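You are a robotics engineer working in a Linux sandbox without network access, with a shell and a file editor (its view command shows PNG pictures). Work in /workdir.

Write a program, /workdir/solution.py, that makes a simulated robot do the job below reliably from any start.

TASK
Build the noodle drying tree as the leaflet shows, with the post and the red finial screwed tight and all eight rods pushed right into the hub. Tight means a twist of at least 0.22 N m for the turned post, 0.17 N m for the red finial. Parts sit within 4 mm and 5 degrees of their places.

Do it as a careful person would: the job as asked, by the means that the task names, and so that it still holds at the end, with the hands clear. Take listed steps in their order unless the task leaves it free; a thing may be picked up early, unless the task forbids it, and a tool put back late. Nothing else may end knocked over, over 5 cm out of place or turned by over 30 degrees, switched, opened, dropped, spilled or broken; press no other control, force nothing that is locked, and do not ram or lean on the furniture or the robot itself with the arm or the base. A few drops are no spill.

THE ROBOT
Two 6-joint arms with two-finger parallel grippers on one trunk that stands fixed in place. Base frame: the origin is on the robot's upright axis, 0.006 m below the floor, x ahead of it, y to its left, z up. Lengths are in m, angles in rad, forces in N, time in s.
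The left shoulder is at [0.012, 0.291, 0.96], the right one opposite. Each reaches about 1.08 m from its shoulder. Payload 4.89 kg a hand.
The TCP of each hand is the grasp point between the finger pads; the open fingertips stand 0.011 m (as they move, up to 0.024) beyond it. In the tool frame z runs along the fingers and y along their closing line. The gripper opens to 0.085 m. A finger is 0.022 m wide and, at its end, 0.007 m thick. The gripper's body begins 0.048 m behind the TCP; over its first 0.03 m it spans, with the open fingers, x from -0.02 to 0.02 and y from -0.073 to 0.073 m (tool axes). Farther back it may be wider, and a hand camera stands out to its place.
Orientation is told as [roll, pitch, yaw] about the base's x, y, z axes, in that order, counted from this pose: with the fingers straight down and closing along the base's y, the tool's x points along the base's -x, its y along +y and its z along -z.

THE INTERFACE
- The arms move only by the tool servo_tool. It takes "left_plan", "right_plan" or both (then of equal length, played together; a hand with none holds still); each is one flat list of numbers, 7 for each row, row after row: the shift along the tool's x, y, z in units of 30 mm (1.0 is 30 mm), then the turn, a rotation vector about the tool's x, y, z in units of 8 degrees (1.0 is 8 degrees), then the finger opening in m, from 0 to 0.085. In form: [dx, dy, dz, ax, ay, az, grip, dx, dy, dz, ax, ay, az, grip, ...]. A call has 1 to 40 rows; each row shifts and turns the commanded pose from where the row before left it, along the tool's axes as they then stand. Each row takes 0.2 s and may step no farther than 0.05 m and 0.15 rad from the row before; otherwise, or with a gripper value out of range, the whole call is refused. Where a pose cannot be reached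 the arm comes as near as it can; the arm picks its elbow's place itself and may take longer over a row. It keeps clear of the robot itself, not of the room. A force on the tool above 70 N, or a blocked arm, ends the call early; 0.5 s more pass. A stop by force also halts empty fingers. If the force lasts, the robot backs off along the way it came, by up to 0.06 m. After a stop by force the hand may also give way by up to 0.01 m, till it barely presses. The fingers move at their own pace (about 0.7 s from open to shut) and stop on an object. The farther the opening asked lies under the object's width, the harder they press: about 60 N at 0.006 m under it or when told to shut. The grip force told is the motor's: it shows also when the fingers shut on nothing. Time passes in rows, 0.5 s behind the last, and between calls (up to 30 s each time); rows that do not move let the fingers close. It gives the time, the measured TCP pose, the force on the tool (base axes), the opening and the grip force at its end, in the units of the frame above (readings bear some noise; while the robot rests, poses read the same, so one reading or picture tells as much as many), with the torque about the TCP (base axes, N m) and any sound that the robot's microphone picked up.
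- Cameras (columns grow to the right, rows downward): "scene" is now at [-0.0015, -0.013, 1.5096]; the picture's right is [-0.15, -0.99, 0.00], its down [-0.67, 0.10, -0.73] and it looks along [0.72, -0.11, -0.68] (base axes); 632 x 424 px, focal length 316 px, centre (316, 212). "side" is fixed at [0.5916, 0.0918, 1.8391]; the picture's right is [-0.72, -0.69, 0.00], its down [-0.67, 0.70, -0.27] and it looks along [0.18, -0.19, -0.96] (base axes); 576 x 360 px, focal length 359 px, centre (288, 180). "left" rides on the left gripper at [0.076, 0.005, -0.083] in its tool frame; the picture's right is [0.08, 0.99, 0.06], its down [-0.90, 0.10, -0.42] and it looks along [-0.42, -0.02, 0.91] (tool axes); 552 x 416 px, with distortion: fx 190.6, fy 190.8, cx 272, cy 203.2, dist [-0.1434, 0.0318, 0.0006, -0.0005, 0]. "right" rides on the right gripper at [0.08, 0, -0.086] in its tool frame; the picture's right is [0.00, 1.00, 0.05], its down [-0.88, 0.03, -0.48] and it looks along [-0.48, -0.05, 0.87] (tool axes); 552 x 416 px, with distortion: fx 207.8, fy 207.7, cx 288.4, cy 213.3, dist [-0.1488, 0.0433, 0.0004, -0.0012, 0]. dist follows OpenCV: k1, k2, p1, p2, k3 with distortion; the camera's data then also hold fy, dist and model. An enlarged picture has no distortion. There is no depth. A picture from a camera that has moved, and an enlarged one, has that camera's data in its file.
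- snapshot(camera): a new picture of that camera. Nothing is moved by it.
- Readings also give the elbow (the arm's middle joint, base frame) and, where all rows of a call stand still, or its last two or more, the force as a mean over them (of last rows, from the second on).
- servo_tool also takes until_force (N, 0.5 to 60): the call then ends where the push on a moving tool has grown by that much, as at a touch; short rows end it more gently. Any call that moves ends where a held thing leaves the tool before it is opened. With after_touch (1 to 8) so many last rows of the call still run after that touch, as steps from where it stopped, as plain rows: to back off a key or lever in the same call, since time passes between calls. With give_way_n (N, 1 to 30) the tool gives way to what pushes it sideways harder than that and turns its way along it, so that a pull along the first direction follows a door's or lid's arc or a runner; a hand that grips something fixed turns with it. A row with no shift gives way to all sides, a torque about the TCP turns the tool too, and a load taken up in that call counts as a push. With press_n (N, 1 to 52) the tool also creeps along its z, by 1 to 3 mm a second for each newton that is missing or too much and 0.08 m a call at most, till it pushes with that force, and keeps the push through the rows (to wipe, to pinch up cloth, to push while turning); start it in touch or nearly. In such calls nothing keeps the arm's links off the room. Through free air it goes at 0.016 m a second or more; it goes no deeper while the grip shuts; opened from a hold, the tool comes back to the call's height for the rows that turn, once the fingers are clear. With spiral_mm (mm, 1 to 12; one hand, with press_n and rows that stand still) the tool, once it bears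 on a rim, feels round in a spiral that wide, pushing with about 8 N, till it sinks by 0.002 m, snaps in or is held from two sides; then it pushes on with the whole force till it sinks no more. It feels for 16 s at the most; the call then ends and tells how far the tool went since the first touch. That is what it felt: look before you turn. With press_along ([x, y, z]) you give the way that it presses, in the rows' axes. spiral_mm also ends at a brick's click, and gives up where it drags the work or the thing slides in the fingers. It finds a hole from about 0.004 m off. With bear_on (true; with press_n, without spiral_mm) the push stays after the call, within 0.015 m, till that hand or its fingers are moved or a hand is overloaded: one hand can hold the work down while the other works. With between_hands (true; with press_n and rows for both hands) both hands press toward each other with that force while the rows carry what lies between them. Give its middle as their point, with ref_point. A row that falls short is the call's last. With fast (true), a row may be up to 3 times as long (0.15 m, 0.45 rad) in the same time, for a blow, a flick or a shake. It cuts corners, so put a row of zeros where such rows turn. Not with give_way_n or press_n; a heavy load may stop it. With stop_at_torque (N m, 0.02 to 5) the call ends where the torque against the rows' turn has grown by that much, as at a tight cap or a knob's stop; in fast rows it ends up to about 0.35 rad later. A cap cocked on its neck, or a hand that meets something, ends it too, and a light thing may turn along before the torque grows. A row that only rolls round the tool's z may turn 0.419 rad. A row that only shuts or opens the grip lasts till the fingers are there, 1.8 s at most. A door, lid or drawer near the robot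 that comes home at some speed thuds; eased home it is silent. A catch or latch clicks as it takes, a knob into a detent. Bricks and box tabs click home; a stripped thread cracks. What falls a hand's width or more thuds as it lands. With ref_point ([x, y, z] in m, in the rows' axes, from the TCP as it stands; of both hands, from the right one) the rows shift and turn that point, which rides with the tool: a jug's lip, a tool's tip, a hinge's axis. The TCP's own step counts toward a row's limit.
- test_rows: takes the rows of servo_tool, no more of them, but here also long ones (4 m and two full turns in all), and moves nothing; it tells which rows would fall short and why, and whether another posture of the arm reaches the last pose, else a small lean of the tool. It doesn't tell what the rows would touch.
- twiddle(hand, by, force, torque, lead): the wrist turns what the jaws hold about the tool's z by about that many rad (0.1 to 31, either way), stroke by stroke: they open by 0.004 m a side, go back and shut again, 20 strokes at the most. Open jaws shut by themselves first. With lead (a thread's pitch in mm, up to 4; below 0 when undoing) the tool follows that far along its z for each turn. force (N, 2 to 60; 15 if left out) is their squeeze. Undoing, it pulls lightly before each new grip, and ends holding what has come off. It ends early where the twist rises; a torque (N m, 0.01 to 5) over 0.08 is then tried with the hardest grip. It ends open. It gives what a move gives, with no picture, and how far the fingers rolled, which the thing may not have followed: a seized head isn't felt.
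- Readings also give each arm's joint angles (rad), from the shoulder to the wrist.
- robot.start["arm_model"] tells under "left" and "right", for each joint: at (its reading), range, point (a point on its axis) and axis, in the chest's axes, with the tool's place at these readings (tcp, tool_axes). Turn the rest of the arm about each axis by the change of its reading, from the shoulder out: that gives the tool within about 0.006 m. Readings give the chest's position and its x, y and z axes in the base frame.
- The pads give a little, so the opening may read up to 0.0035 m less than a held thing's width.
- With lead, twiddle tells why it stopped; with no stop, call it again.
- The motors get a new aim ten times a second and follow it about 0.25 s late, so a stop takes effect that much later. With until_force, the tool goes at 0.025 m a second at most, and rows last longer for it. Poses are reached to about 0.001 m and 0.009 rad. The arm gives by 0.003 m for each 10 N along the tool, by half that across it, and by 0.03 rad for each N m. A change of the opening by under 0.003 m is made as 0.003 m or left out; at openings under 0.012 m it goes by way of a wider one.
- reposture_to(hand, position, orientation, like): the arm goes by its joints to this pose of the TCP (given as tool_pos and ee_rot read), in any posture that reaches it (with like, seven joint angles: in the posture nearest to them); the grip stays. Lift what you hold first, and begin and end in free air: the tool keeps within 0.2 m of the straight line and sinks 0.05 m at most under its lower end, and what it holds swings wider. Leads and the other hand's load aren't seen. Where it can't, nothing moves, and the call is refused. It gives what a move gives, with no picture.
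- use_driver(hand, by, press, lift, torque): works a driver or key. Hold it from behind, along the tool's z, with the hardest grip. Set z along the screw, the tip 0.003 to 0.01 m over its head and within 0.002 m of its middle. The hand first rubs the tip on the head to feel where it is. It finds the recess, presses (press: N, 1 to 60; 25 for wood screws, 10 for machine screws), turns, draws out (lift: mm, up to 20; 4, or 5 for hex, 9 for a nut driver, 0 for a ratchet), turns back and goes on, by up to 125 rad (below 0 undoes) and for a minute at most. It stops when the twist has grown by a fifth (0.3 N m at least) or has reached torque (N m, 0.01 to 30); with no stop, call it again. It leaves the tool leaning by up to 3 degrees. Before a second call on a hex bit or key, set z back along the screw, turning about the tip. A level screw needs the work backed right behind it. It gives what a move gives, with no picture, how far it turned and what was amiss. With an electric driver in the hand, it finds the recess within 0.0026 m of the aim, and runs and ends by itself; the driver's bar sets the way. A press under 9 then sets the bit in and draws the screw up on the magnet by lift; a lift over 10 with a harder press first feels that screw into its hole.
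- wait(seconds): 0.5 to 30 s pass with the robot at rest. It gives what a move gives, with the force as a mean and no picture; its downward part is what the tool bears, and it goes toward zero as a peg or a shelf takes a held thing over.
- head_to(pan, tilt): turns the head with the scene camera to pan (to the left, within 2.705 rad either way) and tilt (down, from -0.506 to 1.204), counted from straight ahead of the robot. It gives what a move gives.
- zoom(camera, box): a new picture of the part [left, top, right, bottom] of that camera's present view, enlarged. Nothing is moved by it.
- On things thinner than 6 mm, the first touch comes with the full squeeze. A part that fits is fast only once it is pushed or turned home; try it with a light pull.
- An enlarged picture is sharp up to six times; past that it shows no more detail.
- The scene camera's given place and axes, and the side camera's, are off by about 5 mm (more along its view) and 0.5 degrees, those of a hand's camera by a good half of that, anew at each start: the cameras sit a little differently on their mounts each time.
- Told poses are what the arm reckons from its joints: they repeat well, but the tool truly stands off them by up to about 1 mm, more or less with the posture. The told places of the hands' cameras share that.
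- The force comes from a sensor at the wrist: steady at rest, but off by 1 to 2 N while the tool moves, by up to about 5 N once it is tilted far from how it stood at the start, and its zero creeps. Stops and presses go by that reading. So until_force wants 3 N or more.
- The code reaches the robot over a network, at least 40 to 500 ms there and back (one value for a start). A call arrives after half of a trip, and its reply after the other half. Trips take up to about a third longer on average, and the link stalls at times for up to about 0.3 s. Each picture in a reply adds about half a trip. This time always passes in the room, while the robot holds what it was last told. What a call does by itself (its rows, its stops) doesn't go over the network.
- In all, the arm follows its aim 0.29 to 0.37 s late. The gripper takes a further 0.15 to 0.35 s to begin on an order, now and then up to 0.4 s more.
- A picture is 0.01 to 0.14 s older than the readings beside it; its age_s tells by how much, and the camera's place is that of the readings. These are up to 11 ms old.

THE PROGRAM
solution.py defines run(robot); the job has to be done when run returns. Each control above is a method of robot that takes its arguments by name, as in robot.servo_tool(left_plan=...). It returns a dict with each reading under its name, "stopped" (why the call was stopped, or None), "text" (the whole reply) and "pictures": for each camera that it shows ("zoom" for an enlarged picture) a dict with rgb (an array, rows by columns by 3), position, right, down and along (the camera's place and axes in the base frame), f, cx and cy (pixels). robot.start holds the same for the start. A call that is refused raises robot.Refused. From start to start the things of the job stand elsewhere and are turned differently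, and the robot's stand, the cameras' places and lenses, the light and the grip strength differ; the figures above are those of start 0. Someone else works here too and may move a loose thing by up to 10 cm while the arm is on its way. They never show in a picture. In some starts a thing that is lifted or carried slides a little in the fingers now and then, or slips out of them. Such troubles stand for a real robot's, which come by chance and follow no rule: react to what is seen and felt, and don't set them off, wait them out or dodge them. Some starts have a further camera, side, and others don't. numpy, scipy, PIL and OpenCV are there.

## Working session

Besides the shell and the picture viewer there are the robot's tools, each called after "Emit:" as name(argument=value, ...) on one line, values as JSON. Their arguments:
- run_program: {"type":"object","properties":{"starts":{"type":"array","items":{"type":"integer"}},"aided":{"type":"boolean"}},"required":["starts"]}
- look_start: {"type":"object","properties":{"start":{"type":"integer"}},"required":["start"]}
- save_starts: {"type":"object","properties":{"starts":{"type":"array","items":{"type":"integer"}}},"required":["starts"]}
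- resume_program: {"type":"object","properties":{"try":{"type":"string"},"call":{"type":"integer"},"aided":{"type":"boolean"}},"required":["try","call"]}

Start 0 reads:
clock: 0.0
left_tool_pos: [0.5521, 0.0952, 1.0905]
left_ee_rot: [0.0, 0.0, 0.0]
left_ft_force: [0.0, 0.0, 0.0]
left_moment: [0.0, 0.0, 0.0]
left_opening: 0.0851
left_finger_force: 0.0
left_joint angles: [0.354, 0.201, 0.0, 1.482, 1.682, 1.571, 0.354]
left_elbow: [0.137, 0.384, 1.376]
right_tool_pos: [0.4615, -0.3792, 1.0822]
right_ee_rot: [-0.002, 0.0, 0.002]
right_ft_force: [0.0, 0.0, 0.0]
right_moment: [0.0, 0.0, 0.0]
right_opening: 0.0851
right_finger_force: 0.0
right_joint angles: [-0.236, -0.258, 0.0, 1.948, 1.689, 1.573, -0.237]
right_elbow: [-0.044, -0.3879, 1.371]
chest position: [0.0, -0.0, 0.96]
chest axes: [[1.0, 0.0, 0.0], [0.0, 1.0, 0.0], [0.0, 0.0, 1.0]]
head pan, tilt: [-0.152, 0.749]
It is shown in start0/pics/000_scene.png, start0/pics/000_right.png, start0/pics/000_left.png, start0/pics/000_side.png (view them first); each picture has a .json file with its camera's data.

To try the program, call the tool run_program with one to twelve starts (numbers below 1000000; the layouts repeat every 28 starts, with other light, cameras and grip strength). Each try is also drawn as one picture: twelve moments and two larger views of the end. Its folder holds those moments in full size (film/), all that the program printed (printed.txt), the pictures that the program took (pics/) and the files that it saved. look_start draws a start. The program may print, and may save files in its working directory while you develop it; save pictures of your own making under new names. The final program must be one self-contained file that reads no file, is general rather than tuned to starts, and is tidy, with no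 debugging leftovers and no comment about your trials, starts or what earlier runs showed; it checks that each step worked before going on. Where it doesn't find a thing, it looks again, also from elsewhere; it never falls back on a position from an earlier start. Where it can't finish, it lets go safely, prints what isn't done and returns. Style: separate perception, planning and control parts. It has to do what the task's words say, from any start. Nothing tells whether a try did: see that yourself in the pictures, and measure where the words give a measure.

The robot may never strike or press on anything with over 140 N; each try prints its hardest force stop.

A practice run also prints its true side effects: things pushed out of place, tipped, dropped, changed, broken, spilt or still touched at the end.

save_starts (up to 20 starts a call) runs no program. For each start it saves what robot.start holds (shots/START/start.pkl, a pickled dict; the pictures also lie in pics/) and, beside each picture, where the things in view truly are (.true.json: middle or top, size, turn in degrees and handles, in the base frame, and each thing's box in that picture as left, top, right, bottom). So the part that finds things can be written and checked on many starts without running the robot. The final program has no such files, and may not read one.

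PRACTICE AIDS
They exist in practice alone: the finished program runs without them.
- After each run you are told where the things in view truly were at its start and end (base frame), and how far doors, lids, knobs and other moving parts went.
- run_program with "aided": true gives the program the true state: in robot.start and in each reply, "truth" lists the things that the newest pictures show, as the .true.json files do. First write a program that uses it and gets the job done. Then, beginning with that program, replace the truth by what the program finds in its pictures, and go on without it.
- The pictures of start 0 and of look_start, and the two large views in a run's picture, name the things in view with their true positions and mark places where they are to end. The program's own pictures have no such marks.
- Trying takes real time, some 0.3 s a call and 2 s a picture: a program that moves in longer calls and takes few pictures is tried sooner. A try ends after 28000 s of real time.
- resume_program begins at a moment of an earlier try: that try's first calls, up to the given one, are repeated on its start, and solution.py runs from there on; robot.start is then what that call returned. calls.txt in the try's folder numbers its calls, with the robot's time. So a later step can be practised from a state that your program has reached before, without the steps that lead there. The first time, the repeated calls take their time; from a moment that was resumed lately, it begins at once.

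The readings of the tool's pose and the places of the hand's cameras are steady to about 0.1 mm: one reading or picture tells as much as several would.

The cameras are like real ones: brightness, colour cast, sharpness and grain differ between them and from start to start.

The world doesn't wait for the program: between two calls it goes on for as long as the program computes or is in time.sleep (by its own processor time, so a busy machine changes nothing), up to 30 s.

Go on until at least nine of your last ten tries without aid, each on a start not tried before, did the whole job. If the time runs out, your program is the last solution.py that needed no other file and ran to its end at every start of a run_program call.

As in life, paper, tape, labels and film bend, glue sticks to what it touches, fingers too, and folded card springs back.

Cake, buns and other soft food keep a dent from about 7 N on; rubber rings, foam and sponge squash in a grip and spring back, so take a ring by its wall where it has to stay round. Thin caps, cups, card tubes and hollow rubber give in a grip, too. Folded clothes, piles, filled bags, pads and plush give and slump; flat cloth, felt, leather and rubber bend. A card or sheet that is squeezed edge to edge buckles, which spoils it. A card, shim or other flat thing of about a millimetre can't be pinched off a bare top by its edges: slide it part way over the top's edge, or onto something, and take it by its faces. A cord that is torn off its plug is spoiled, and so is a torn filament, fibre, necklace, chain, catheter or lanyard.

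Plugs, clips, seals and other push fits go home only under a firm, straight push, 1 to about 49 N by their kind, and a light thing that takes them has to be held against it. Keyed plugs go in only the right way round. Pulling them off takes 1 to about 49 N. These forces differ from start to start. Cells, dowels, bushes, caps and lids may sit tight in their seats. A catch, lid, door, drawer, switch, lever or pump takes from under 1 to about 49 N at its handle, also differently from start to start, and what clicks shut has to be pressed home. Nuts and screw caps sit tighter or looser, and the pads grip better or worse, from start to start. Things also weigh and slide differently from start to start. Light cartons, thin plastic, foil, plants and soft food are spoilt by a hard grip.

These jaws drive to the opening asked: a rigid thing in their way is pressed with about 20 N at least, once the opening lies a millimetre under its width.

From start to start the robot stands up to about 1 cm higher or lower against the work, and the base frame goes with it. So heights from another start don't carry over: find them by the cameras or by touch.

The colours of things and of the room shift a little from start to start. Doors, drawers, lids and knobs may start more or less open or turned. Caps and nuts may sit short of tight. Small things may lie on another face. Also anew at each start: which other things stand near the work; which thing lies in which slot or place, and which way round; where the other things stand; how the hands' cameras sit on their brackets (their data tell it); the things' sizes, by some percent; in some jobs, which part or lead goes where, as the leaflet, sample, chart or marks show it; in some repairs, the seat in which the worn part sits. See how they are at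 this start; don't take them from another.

```bash
cd /workdir; ls -laR . | head -50; cat start0/pics/*.json; nproc; free -g; python3 --version
```

```text
.:
total 16
drwxr-xr-x  4 agent agent 4096 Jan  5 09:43 .
drwxr-xr-x 22 root  root  4096 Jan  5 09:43 ..
drwxr-xr-x  2 agent agent 4096 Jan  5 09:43 pics
drwxr-xr-x  3 agent agent 4096 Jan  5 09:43 start0

./pics:
total 8
drwxr-xr-x 2 agent agent 4096 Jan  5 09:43 .
drwxr-xr-x 4 agent agent 4096 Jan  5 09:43 ..

./start0:
total 12
drwxr-xr-x 3 agent agent 4096 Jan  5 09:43 .
drwxr-xr-x 4 agent agent 4096 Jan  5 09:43 ..
drwxr-xr-x 2 agent agent 4096 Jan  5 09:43 pics

./start0/pics:
total 1404
drwxr-xr-x 2 agent agent   4096 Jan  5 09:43 .
drwxr-xr-x 3 agent agent   4096 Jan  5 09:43 ..
-rw-r--r-- 1 agent agent    278 Jan  1  1970 000_left.json
-rw-r--r-- 1 agent agent 347666 Jan  1  1970 000_left.png
-rw-r--r-- 1 agent agent    280 Jan  1  1970 000_right.json
-rw-r--r-- 1 agent agent 350659 Jan  1  1970 000_right.png
-rw-r--r-- 1 agent agent    199 Jan  1  1970 000_scene.json
-rw-r--r-- 1 agent agent 359722 Jan  1  1970 000_scene.png
-rw-r--r-- 1 agent agent    196 Jan  1  1970 000_side.json
-rw-r--r-- 1 agent agent 349426 Jan  1  1970 000_side.png
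{"position": [0.4761, 0.1009, 1.1718], "right": [-0.0809, 0.9947, -0.0626], "down": [0.9037, 0.0997, 0.4163], "along": [0.4204, -0.0228, -0.907], "f": 190.6, "cx": 272.0, "cy": 203.2, "fy": 190.8, "dist": [-0.1434, 0.0318, 0.0006, -0.0005, 0], "model": "radial", "age_s": 0.021}{"position": [0.3821, -0.3789, 1.1674], "right": [-0.0031, 0.9985, -0.0553], "down": [0.8756, 0.0294, 0.4822], "along": [0.4831, -0.0469, -0.8743], "f": 207.8, "cx": 288.4, "cy": 213.3, "fy": 207.7, "dist": [-0.1488, 0.0433, 0.0004, -0.0012, 0], "model": "radial", "age_s": 0.039}{"position": [-0.0015, -0.013, 1.5096], "right": [-0.152, -0.9884, 0.0], "down": [-0.6733, 0.1035, -0.7321], "along": [0.7236, -0.1113, -0.6812], "f": 315.8, "cx": 316.0, "cy": 212.0, "age_s": 0.052}{"position": [0.5916, 0.0918, 1.8391], "right": [-0.7229, -0.691, 0.0], "down": [-0.6663, 0.697, -0.265], "along": [0.1831, -0.1915, -0.9643], "f": 358.9, "cx": 288.0, "cy": 180.0, "age_s": 0.027}2
               total        used        free      shared  buff/cache   available
Mem:               3           0           3           0           0           3
Swap:              0           0           0
Python 3.13.15
```

View /workdir/start0/pics/000_scene.png

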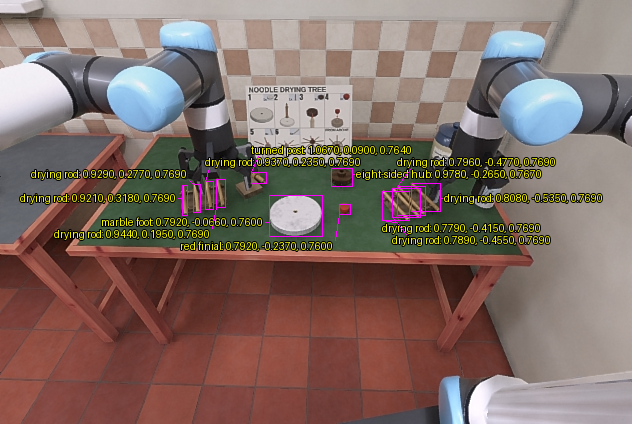

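View /workdir/start0/pics/000_right.png

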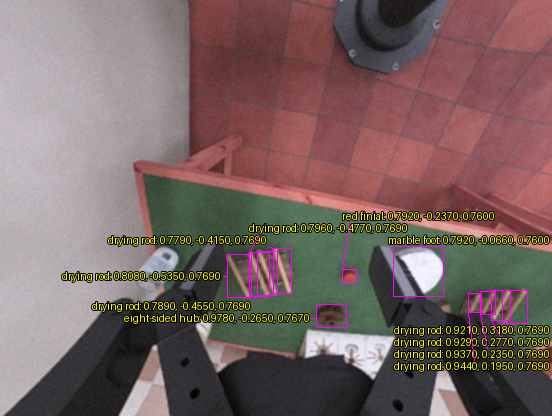

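View /workdir/start0/pics/000_left.png

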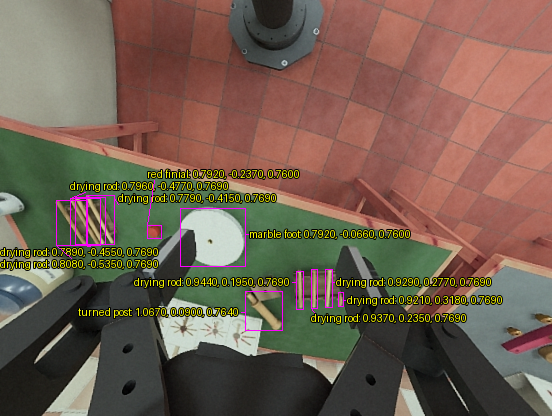

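View /workdir/start0/pics/000_side.png

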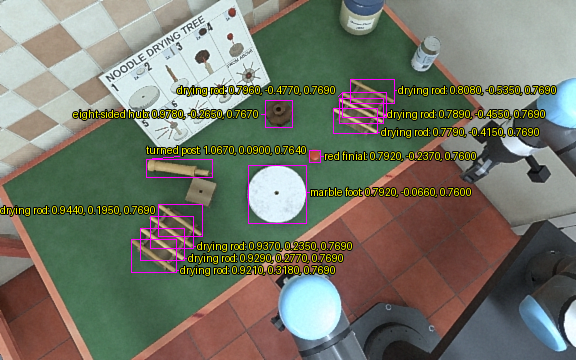

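Emit:
save_starts(starts=[0,1,2,3,4,5,6,7,8,9,10,11,12,13,14,15,16,17,18,19])

```text
shots/0: start.pkl, pics/000_scene.true.json, pics/000_right.true.json, pics/000_left.true.json, pics/000_side.true.json
shots/1: start.pkl, pics/000_scene.true.json, pics/000_right.true.json, pics/000_left.true.json, pics/000_side.true.json
shots/2: start.pkl, pics/000_scene.true.json, pics/000_right.true.json, pics/000_left.true.json, pics/000_side.true.json
shots/3: start.pkl, pics/000_scene.true.json, pics/000_right.true.json, pics/000_left.true.json, pics/000_side.true.json
shots/4: start.pkl, pics/000_scene.true.json, pics/000_right.true.json, pics/000_left.true.json, pics/000_side.true.json
shots/5: start.pkl, pics/000_scene.true.json, pics/000_right.true.json, pics/000_left.true.json, pics/000_side.true.json
shots/6: start.pkl, pics/000_scene.true.json, pics/000_right.true.json, pics/000_left.true.json, pics/000_side.true.json
shots/7: start.pkl, pics/000_scene.true.json, pics/000_right.true.json, pics/000_left.true.json, pics/000_side.true.json
shots/8: start.pkl, pics/000_scene.true.json, pics/000_right.true.json, pics/000_left.true.json, pics/000_side.true.json
shots/9: start.pkl, pics/000_scene.true.json, pics/000_right.true.json, pics/000_left.true.json, pics/000_side.true.json
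shots/10: start.pkl, pics/000_scene.true.json, pics/000_right.true.json, pics/000_left.true.json, pics/000_side.true.json
shots/11: start.pkl, pics/000_scene.true.json, pics/000_right.true.json, pics/000_left.true.json, pics/000_side.true.json
start 12: the simulator could not run this start; take another
shots/13: start.pkl, pics/000_scene.true.json, pics/000_right.true.json, pics/000_left.true.json, pics/000_side.true.json
shots/14: start.pkl, 
shots/15: start.pkl, pics/000_scene.true.json, pics/000_right.true.json, pics/000_left.true.json, pics/000_side.true.json
shots/16: start.pkl, pics/000_scene.true.json, pics/000_right.true.json, pics/000_left.true.json, pics/000_side.true.json
shots/17: start.pkl, pics/000_scene.true.json, pics/000_right.true.json, pics/000_left.true.json, pics/000_side.true.json
shots/18: start.pkl, pics/000_scene.true.json, pics/000_right.true.json, pics/000_left.true.json, pics/000_side.true.json
shots/19: start.pkl, pics/000_scene.true.json, pics/000_right.true.json, pics/000_left.true.json, pics/000_side.true.json
```

```bash
cd /workdir; cat > solution.py <<'EOF'
import numpy as np
def run(robot):
    s = robot.start
    print({k: v for k, v in s.items() if k != 'pictures'})
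    for box in ([240,78,360,158],[245,84,302,124],[298,84,355,124],[245,118,302,158],[298,118,355,158],[230,160,290,205],[315,160,375,220],[260,185,330,240],[170,170,235,220],[378,178,448,225]):
        r = robot.zoom(camera='scene', box=box)
        print(r['text'])
    if 'side' in s['pictures']:
        for box in ([90,0,280,150],[135,140,235,215],[250,90,330,170],[240,160,320,230],[120,195,220,280],[320,70,410,140]):
            r = robot.zoom(camera='side', box=box)
EOF
```

```text
(no output)
```

Emit:
run_program(starts=[0], aided=true)

```text
start 0: the program ran to its end; ended at 9 s after 16 calls; force stops 0; side effects: none; picture: runs/002_start0/film.png
truly, at the start (base frame, m): marble foot middle [0.792, -0.066, 0.76], turned 105.0 degrees; eight-sided hub middle [0.978, -0.265, 0.767], turned -57.0 degrees; drying rod middle [0.921, 0.318, 0.769], turned 101.0 degrees; drying rod middle [0.929, 0.277, 0.769], turned 101.0 degrees; drying rod middle [0.937, 0.235, 0.769], turned 101.0 degrees; drying rod middle [0.944, 0.195, 0.769], turned 101.0 degrees; drying rod middle [0.779, -0.415, 0.769], turned 103.0 degrees; drying rod middle [0.789, -0.455, 0.769], turned 103.0 degrees; drying rod middle [0.796, -0.477, 0.769], turned 103.0 degrees; drying rod middle [0.808, -0.535, 0.769], turned 103.0 degrees; turned post middle [1.067, 0.09, 0.764], turned -145.0 degrees; red finial middle [0.792, -0.237, 0.76], turned -178.0 degrees
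truly, at the end (base frame, m): marble foot middle [0.792, -0.066, 0.76], turned 105.0 degrees; eight-sided hub middle [0.978, -0.265, 0.767], turned -57.0 degrees; drying rod middle [0.921, 0.318, 0.769], turned 101.0 degrees; drying rod middle [0.929, 0.277, 0.769], turned 101.0 degrees; drying rod middle [0.937, 0.235, 0.769], turned 101.0 degrees; drying rod middle [0.944, 0.195, 0.769], turned 101.0 degrees; drying rod middle [0.779, -0.415, 0.769], turned 103.0 degrees; drying rod middle [0.789, -0.455, 0.769], turned 103.0 degrees; drying rod middle [0.796, -0.477, 0.769], turned 103.0 degrees; drying rod middle [0.808, -0.535, 0.769], turned 103.0 degrees; turned post middle [1.067, 0.09, 0.764], turned -145.0 degrees; red finial middle [0.792, -0.237, 0.76], turned -178.0 degrees
011, 0.159], 'yaw': 103.0, 'tilt': 90, 'foot_top_z': [0.762, 0.775]}, {'name': 'drying rod', 'centre': [0.808, -0.535, 0.769], 'size': [0.011, 0.011, 0.159], 'yaw': 103.0, 'tilt': 90, 'foot_top_z': [0.762, 0.775]}, {'name': 'turned post', 'centre': [1.067, 0.09, 0.764], 'size': [0.037, 0.037, 0.208], 'yaw': -145.0, 'tilt': 91, 'foot_top_z': [0.744, 0.784]}, {'name': 'red finial', 'centre': [0.792, -0.237, 0.76], 'size': [0.036, 0.036, 0.028], 'yaw': -178.0, 'tilt': 0, 'foot_top_z': [0.746, 0.774]}], 'arm_model': {'left': {'at': [0.35395, 0.20071, 0.0, 1.48231, 1.68267, 1.57062, 0.35378], 'range': [[-2.96706, 2.96706], [-1.65806, 1.95477], [0.0, 0.0], [0.03491, 2.86234], [-1.15192, 4.76475], [-2.96706, 2.96706], [-3.05433, 3.05433]], 'point': [[0.06, 0.42, 0.0], [0.0122, 0.2906, 0.0], [0.0122, 0.2906, 0.0], [0.137, 0.3841, 0.4165], [0.5024, 0.249, 0.3726], [0.4584, 0.1299, 0.3726], [0.5521, 0.0952, 0.2726]], 'axis': [[0.0, 0.0, -1.0], [0.3467, 0.938, 0.0], [0.0, 0.0, 0.0], [0.3467, 0.938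, 0.0], [-0.3467, -0.938, 0.0], [0.938, -0.3467, -0.0003], [0.0003, 0.0001, 1.0]], 'slides': [False, False, False, False, False, False, False], 'tcp': [0.5521, 0.0952, 0.1305], 'tool_axes': [[-1.0, 0.0003, 0.0003], [0.0003, 1.0, -0.0001], [-0.0003, -0.0001, -1.0]]}, 'right': {'at': [-0.23632, -0.25761, 0.0, 1.94779, 1.69018, 1.57272, -0.23754], 'range': [[-2.96706, 2.96706], [-1.65806, 1.95477], [0.0, 0.0], [0.03491, 2.86234], [-1.15192, 4.76475], [-2.96706, 2.96706], [-3.05433, 3.05433]], 'point': [[0.06, -0.42, 0.0], [0.0923, -0.2858, 0.0], [0.0923, -0.2858, 0.0], [-0.0436, -0.3879, 0.411], [0.3348, -0.4789, 0.3643], [0.3645, -0.3555, 0.3643], [0.4617, -0.3791, 0.2643]], 'axis': [[0.0, 0.0, 1.0], [0.2341, 0.9722, 0.0], [0.0, 0.0, 0.0], [0.2341, 0.9722, 0.0], [-0.2341, -0.9722, 0.0], [-0.9722, 0.2341, 0.0], [-0.0005, -0.0018, -1.0]], 'slides': [False, False, False, False, False, False, False], 'tcp': [0.4616, -0.3793, 0.1222], 'tool_axes': [[-1.0, -0.0014, 0.0005], [-0.0014, 1.0, -0.0018], [-0.0005, -0.0018, -1.0]]}}}
5.27 times; it has an f, cx and cy of its own
10.60 times; it has an f, cx and cy of its own
10.60 times; it has an f, cx and cy of its own
10.60 times; it has an f, cx and cy of its own
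10.60 times; it has an f, cx and cy of its own
9.42 times; it has an f, cx and cy of its own
7.07 times; it has an f, cx and cy of its own
7.71 times; it has an f, cx and cy of its own
8.48 times; it has an f, cx and cy of its own
9.02 times; it has an f, cx and cy of its own
```

```bash
cd /workdir; ls -R runs | head -80; cat runs/002_start0/printed.txt | head -c 6000; echo; cat runs/002_start0/calls.txt; cat shots/0/pics/000_scene.true.json; ls shots/14 shots/14/pics
```

```text
runs:
002_start0

runs/002_start0:
calls.txt
film
film.png
pics
printed.txt
solution.py

runs/002_start0/film:
00_0s.png
01_0s.png
02_0s.png
03_5s.png
04_5s.png
05_5s.png
06_5s.png
07_5s.png
08_5s.png
09_9s.png
10_9s.png
11_9s.png

runs/002_start0/pics:
000_left.json
000_left.png
000_right.json
000_right.png
000_scene.json
000_scene.png
000_side.json
000_side.png
001_zoom.json
001_zoom.png
002_zoom.json
002_zoom.png
003_zoom.json
003_zoom.png
004_zoom.json
004_zoom.png
005_zoom.json
005_zoom.png
006_zoom.json
006_zoom.png
007_zoom.json
007_zoom.png
008_zoom.json
008_zoom.png
009_zoom.json
009_zoom.png
010_zoom.json
010_zoom.png
012_zoom.json
012_zoom.png
013_zoom.json
013_zoom.png
014_zoom.json
014_zoom.png
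015_zoom.json
015_zoom.png
016_zoom.json
016_zoom.png
017_zoom.json
017_zoom.png
{'stopped': None, 'text': 'clock: 0.0\nleft_tool_pos: [0.5521, 0.0952, 1.0905]\nleft_ee_rot: [0.0, 0.0, 0.0]\nleft_ft_force: [0.0, 0.0, 0.0]\nleft_moment: [0.0, 0.0, 0.0]\nleft_opening: 0.0851\nleft_finger_force: 0.0\nleft_joint angles: [0.354, 0.201, 0.0, 1.482, 1.682, 1.571, 0.354]\nleft_elbow: [0.137, 0.384, 1.376]\nright_tool_pos: [0.4615, -0.3792, 1.0822]\nright_ee_rot: [-0.002, 0.0, 0.002]\nright_ft_force: [0.0, 0.0, 0.0]\nright_moment: [0.0, 0.0, 0.0]\nright_opening: 0.0851\nright_finger_force: 0.0\nright_joint angles: [-0.236, -0.258, 0.0, 1.948, 1.689, 1.573, -0.237]\nright_elbow: [-0.044, -0.3879, 1.371]\nchest position: [0.0, -0.0, 0.96]\nchest axes: [[1.0, 0.0, 0.0], [0.0, 1.0, 0.0], [0.0, 0.0, 1.0]]\nhead pan, tilt: [-0.152, 0.749]', 'clock': 0.0, 'left_tool_pos': [0.5521, 0.0952, 1.0905], 'left_ee_rot': [0.0, 0.0, 0.0], 'left_ft_force': [0.0, 0.0, 0.0], 'left_moment': [0.0, 0.0, 0.0], 'left_opening': 0.0851, 'left_finger_force': 0.0, 'left_joint angles': [0.354, 0.201, 0.0, 1.482, 1.682, 1.571, 0.354], 'left_elbow': [0.137, 0.384, 1.376], 'right_tool_pos': [0.4615, -0.3792, 1.0822], 'right_ee_rot': [-0.002, 0.0, 0.002], 'right_ft_force': [0.0, 0.0, 0.0], 'right_moment': [0.0, 0.0, 0.0], 'right_opening': 0.0851, 'right_finger_force': 0.0, 'right_joint angles': [-0.236, -0.258, 0.0, 1.948, 1.689, 1.573, -0.237], 'right_elbow': [-0.044, -0.3879, 1.371], 'chest position': [0.0, -0.0, 0.96], 'chest axes': [[1.0, 0.0, 0.0], [0.0, 1.0, 0.0], [0.0, 0.0, 1.0]], 'head pan, tilt': [-0.152, 0.749], 'truth': [{'name': 'marble foot', 'centre': [0.792, -0.066, 0.76], 'size': [0.178, 0.178, 0.028], 'yaw': 105.0, 'tilt': 0, 'foot_top_z': [0.746, 0.774]}, {'name': 'eight-sided hub', 'centre': [0.978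, -0.265, 0.767], 'size': [0.082, 0.082, 0.041], 'yaw': -57.0, 'tilt': 0, 'foot_top_z': [0.746, 0.788]}, {'name': 'drying rod', 'centre': [0.921, 0.318, 0.769], 'size': [0.011, 0.011, 0.159], 'yaw': 101.0, 'tilt': 90, 'foot_top_z': [0.762, 0.775]}, {'name': 'drying rod', 'centre': [0.929, 0.277, 0.769], 'size': [0.011, 0.011, 0.159], 'yaw': 101.0, 'tilt': 90, 'foot_top_z': [0.762, 0.775]}, {'name': 'drying rod', 'centre': [0.937, 0.235, 0.769], 'size': [0.011, 0.011, 0.159], 'yaw': 101.0, 'tilt': 90, 'foot_top_z': [0.762, 0.775]}, {'name': 'drying rod', 'centre': [0.944, 0.195, 0.769], 'size': [0.011, 0.011, 0.159], 'yaw': 101.0, 'tilt': 90, 'foot_top_z': [0.762, 0.775]}, {'name': 'drying rod', 'centre': [0.779, -0.415, 0.769], 'size': [0.011, 0.011, 0.159], 'yaw': 103.0, 'tilt': 90, 'foot_top_z': [0.762, 0.775]}, {'name': 'drying rod', 'centre': [0.789, -0.455, 0.769], 'size': [0.011, 0.011, 0.159], 'yaw': 103.0, 'tilt': 90, 'foot_top_z': [0.762, 0.775]}, {'name': 'drying rod', 'centre': [0.796, -0.477, 0.769], 'size': [0.011, 0.011, 0.159], 'yaw': 103.0, 'tilt': 90, 'foot_top_z': [0.762, 0.775]}, {'name': 'drying rod', 'centre': [0.808, -0.535, 0.769], 'size': [0.011, 0.011, 0.159], 'yaw': 103.0, 'tilt': 90, 'foot_top_z': [0.762, 0.775]}, {'name': 'turned post', 'centre': [1.067, 0.09, 0.764], 'size': [0.037, 0.037, 0.208], 'yaw': -145.0, 'tilt': 91, 'foot_top_z': [0.744, 0.784]}, {'name': 'red finial', 'centre': [0.792, -0.237, 0.76], 'size': [0.036, 0.036, 0.028], 'yaw': -178.0, 'tilt': 0, 'foot_top_z': [0.746, 0.774]}], 'arm_model': {'left': {'at': [0.35395, 0.20071, 0.0, 1.48231, 1.68267, 1.57062, 0.35378], 'range': [[-2.96706, 2.96706], [-1.65806, 1.95477], [0.0, 0.0], [0.03491, 2.86234], [-1.15192, 4.76475], [-2.96706, 2.96706], [-3.05433, 3.05433]], 'point': [[0.06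, 0.42, 0.0], [0.0122, 0.2906, 0.0], [0.0122, 0.2906, 0.0], [0.137, 0.3841, 0.4165], [0.5024, 0.249, 0.3726], [0.4584, 0.1299, 0.3726], [0.5521, 0.0952, 0.2726]], 'axis': [[0.0, 0.0, -1.0], [0.3467, 0.938, 0.0], [0.0, 0.0, 0.0], [0.3467, 0.938, 0.0], [-0.3467, -0.938, 0.0], [0.938, -0.3467, -0.0003], [0.0003, 0.0001, 1.0]], 'slides': [False, False, False, False, False, False, False], 'tcp': [0.5521, 0.0952, 0.1305], 'tool_axes': [[-1.0, 0.0003, 0.0003], [0.0003, 1.0, -0.0001], [-0.0003, -0.0001, -1.0]]}, 'right': {'at': [-0.23632, -0.25761, 0.0, 1.94779, 1.69018, 1.57272, -0.23754], 'range': [[-2.96706, 2.96706], [-1.65806, 1.95477], [0.0, 0.0], [0.03491, 2.86234], [-1.15192, 4.76475], [-2.96706, 2.96706], [-3.05433, 3.05433]], 'point': [[0.06, -0.42, 0.0], [0.0923, -0.2858, 0.0], [0.0923, -0.2858, 0.0], [-0.0436, -0.3879, 0.411], [0.3348, -0.4789, 0.3643], [0.3645, -0.3555, 0.3643], [0.4617, -0.3791, 0.2643]], 'axis': [[0.0, 0.0, 1.0], [0.2341, 0.9722, 0.0], [0.0, 0.0, 0.0], [0.2341, 0.9722, 0.0], [-0.2341, -0.9722, 0.0], [-0.9722, 0.2341, 0.0], [-0.0005, -0.0018, -1.0]], 'slides': [False, False, False, False, False, False, False], 'tcp': [0.4616, -0.3793, 0.1222], 'tool_axes': [[-1.0, -0.0014, 0.0005], [-0.0014, 1.0, -0.0018], [-0.0005, -0.0018, -1.0]]}}}
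5.27 times; it has an f, cx and cy of its own
10.60 times; it has an f, cx and cy of its own
10.60 times; it has an f, cx and cy of its own
10.60 times; it has an f, cx and cy of its own
10.60 times; it has an f, cx and cy of its own
9.42 times; it has an f, cx and cy of its own
7.07 times; it has an f, cx and cy of its own
7.71 times; it has an f, cx and cy of its own
8.48 times; it has an f, cx and cy of its own
9.02 times; it has an f, cx and cy of its own

1 0.2 s zoom
2 0.8 s zoom
3 1.4 s zoom
4 2.0 s zoom
5 2.6 s zoom
6 3.1 s zoom
7 3.7 s zoom
8 4.3 s zoom
9 4.9 s zoom
10 5.5 s zoom
11 6.1 s zoom
12 6.7 s zoom
13 7.2 s zoom
14 7.8 s zoom
15 8.4 s zoom
16 9.0 s zoom
{"time_s": 0.0, "things": [{"name": "marble foot", "centre": [0.792, -0.066, 0.76], "size": [0.178, 0.178, 0.028], "yaw": 105.0, "tilt": 0, "foot_top_z": [0.746, 0.774], "box": [269, 195, 322, 236]}, {"name": "eight-sided hub", "centre": [0.978, -0.265, 0.767], "size": [0.082, 0.082, 0.041], "yaw": -57.0, "tilt": 0, "foot_top_z": [0.746, 0.788], "box": [331, 168, 352, 186]}, {"name": "drying rod", "centre": [0.921, 0.318, 0.769], "size": [0.011, 0.011, 0.159], "yaw": 101.0, "tilt": 90, "foot_top_z": [0.762, 0.775], "box": [182, 185, 187, 215]}, {"name": "drying rod", "centre": [0.929, 0.277, 0.769], "size": [0.011, 0.011, 0.159], "yaw": 101.0, "tilt": 90, "foot_top_z": [0.762, 0.775], "box": [193, 184, 200, 212]}, {"name": "drying rod", "centre": [0.937, 0.235, 0.769], "size": [0.011, 0.011, 0.159], "yaw": 101.0, "tilt": 90, "foot_top_z": [0.762, 0.775], "box": [205, 181, 213, 209]}, {"name": "drying rod", "centre": [0.944, 0.195, 0.769], "size": [0.011, 0.011, 0.159], "yaw": 101.0, "tilt": 90, "foot_top_z": [0.762, 0.775], "box": [216, 179, 225, 207]}, {"name": "drying rod", "centre": [0.779, -0.415, 0.769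], "size": [0.011, 0.011, 0.159], "yaw": 103.0, "tilt": 90, "foot_top_z": [0.762, 0.775], "box": [382, 191, 409, 220]}, {"name": "drying rod", "centre": [0.789, -0.455, 0.769], "size": [0.011, 0.011, 0.159], "yaw": 103.0, "tilt": 90, "foot_top_z": [0.762, 0.775], "box": [392, 188, 420, 217]}, {"name": "drying rod", "centre": [0.796, -0.477, 0.769], "size": [0.011, 0.011, 0.159], "yaw": 103.0, "tilt": 90, "foot_top_z": [0.762, 0.775], "box": [397, 186, 425, 215]}, {"name": "drying rod", "centre": [0.808, -0.535, 0.769], "size": [0.011, 0.011, 0.159], "yaw": 103.0, "tilt": 90, "foot_top_z": [0.762, 0.775], "box": [411, 183, 440, 211]}, {"name": "turned post", "centre": [1.067, 0.09, 0.764], "size": [0.037, 0.037, 0.208], "yaw": -145.0, "tilt": 91, "foot_top_z": [0.744, 0.784], "box": [251, 172, 266, 183]}, {"name": "red finial", "centre": [0.792, -0.237, 0.76], "size": [0.036, 0.036, 0.028], "yaw": -178.0, "tilt": 0, "foot_top_z": [0.746, 0.774], "box": [339, 204, 350, 214]}]}shots/14:
pics
start.pkl

shots/14/pics:
000_left.json
000_left.png
000_right.json
000_right.png
000_scene.json
000_scene.png
000_side.json
000_side.png
```

View /workdir/runs/002_start0/pics/001_zoom.png

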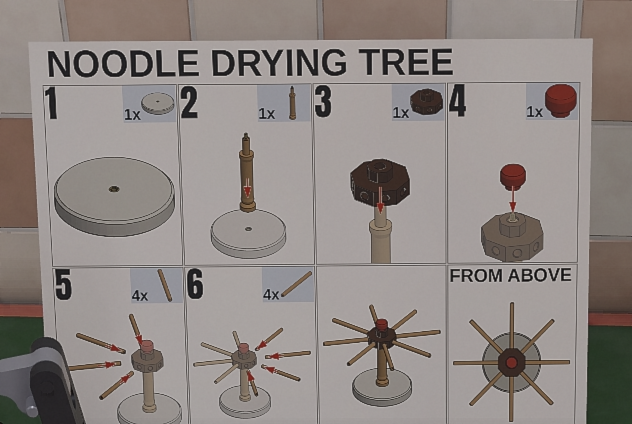

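View /workdir/runs/002_start0/film.png

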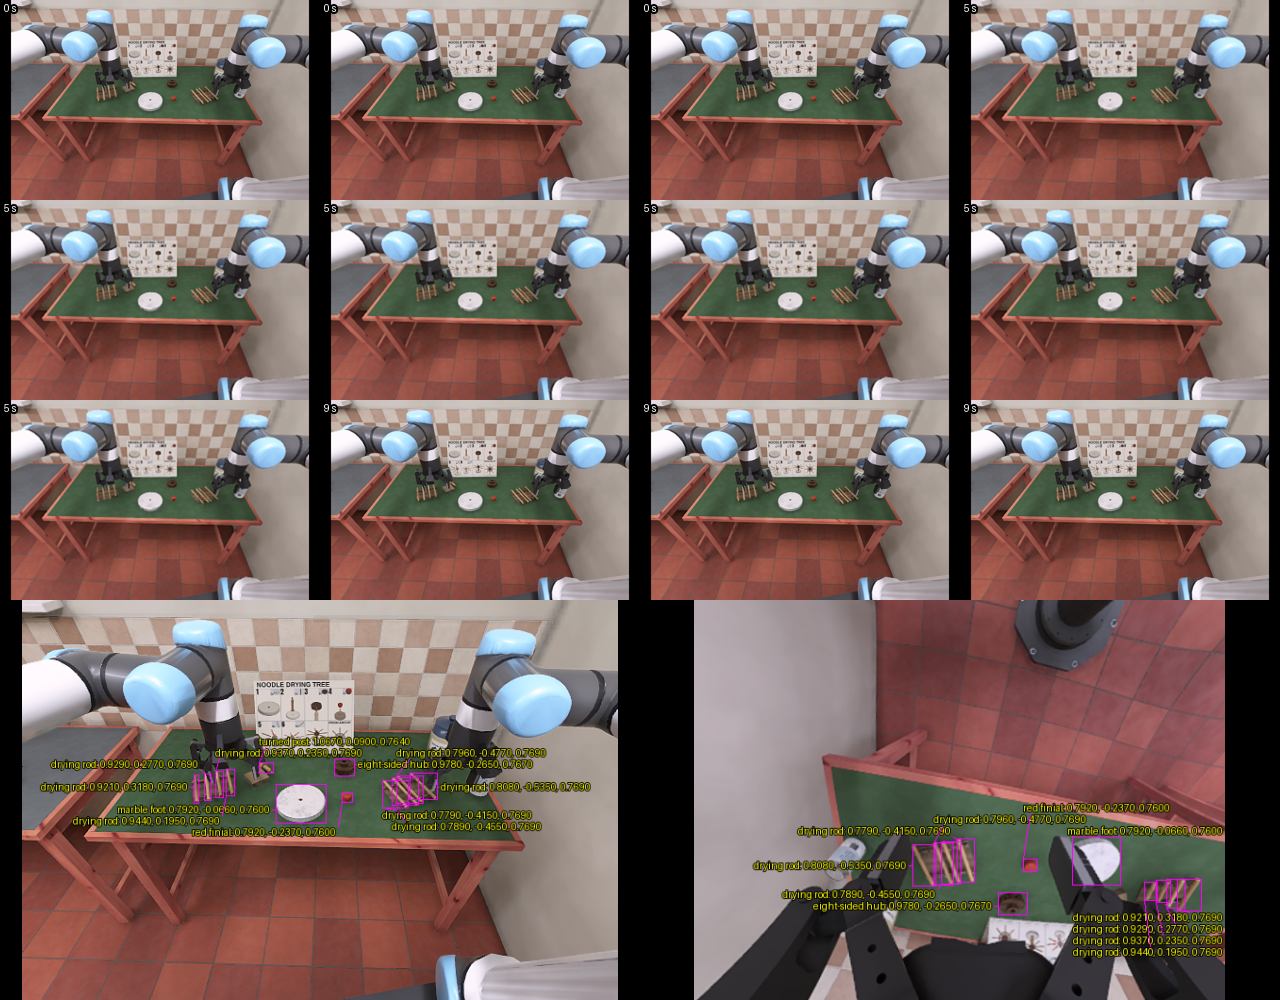

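```bash
cd /workdir; mkdir -p tmp; cat > mont.py <<'EOF'
import sys
from PIL import Image
def mont(out, files, cols=2, scale=1.0):
    ims=[Image.open(f).convert('RGB') for f in files]
    ims=[i.resize((int(i.width*scale),int(i.height*scale)),Image.LANCZOS) for i in ims]
    w=max(i.width for i in ims); h=max(i.height for i in ims)
    rows=(len(ims)+cols-1)//cols
    M=Image.new('RGB',(w*cols,h*rows))
    for k,i in enumerate(ims): M.paste(i,((k%cols)*w,(k//cols)*h))
    M.save(out)
if __name__=='__main__':
    mont(sys.argv[1], sys.argv[4:], int(sys.argv[2]), float(sys.argv[3]))
EOF
P=runs/002_start0/pics; python3 mont.py tmp/a.png 2 1 $P/00{2,3,4,5}_zoom.png; python3 mont.py tmp/b.png 2 1 $P/00{6,7,8}_zoom.png $P/010_zoom.png;  python3 mont.py tmp/c.png 2 1 $P/01{3,4,6,7}_zoom.png
```

```text
(no output)
```

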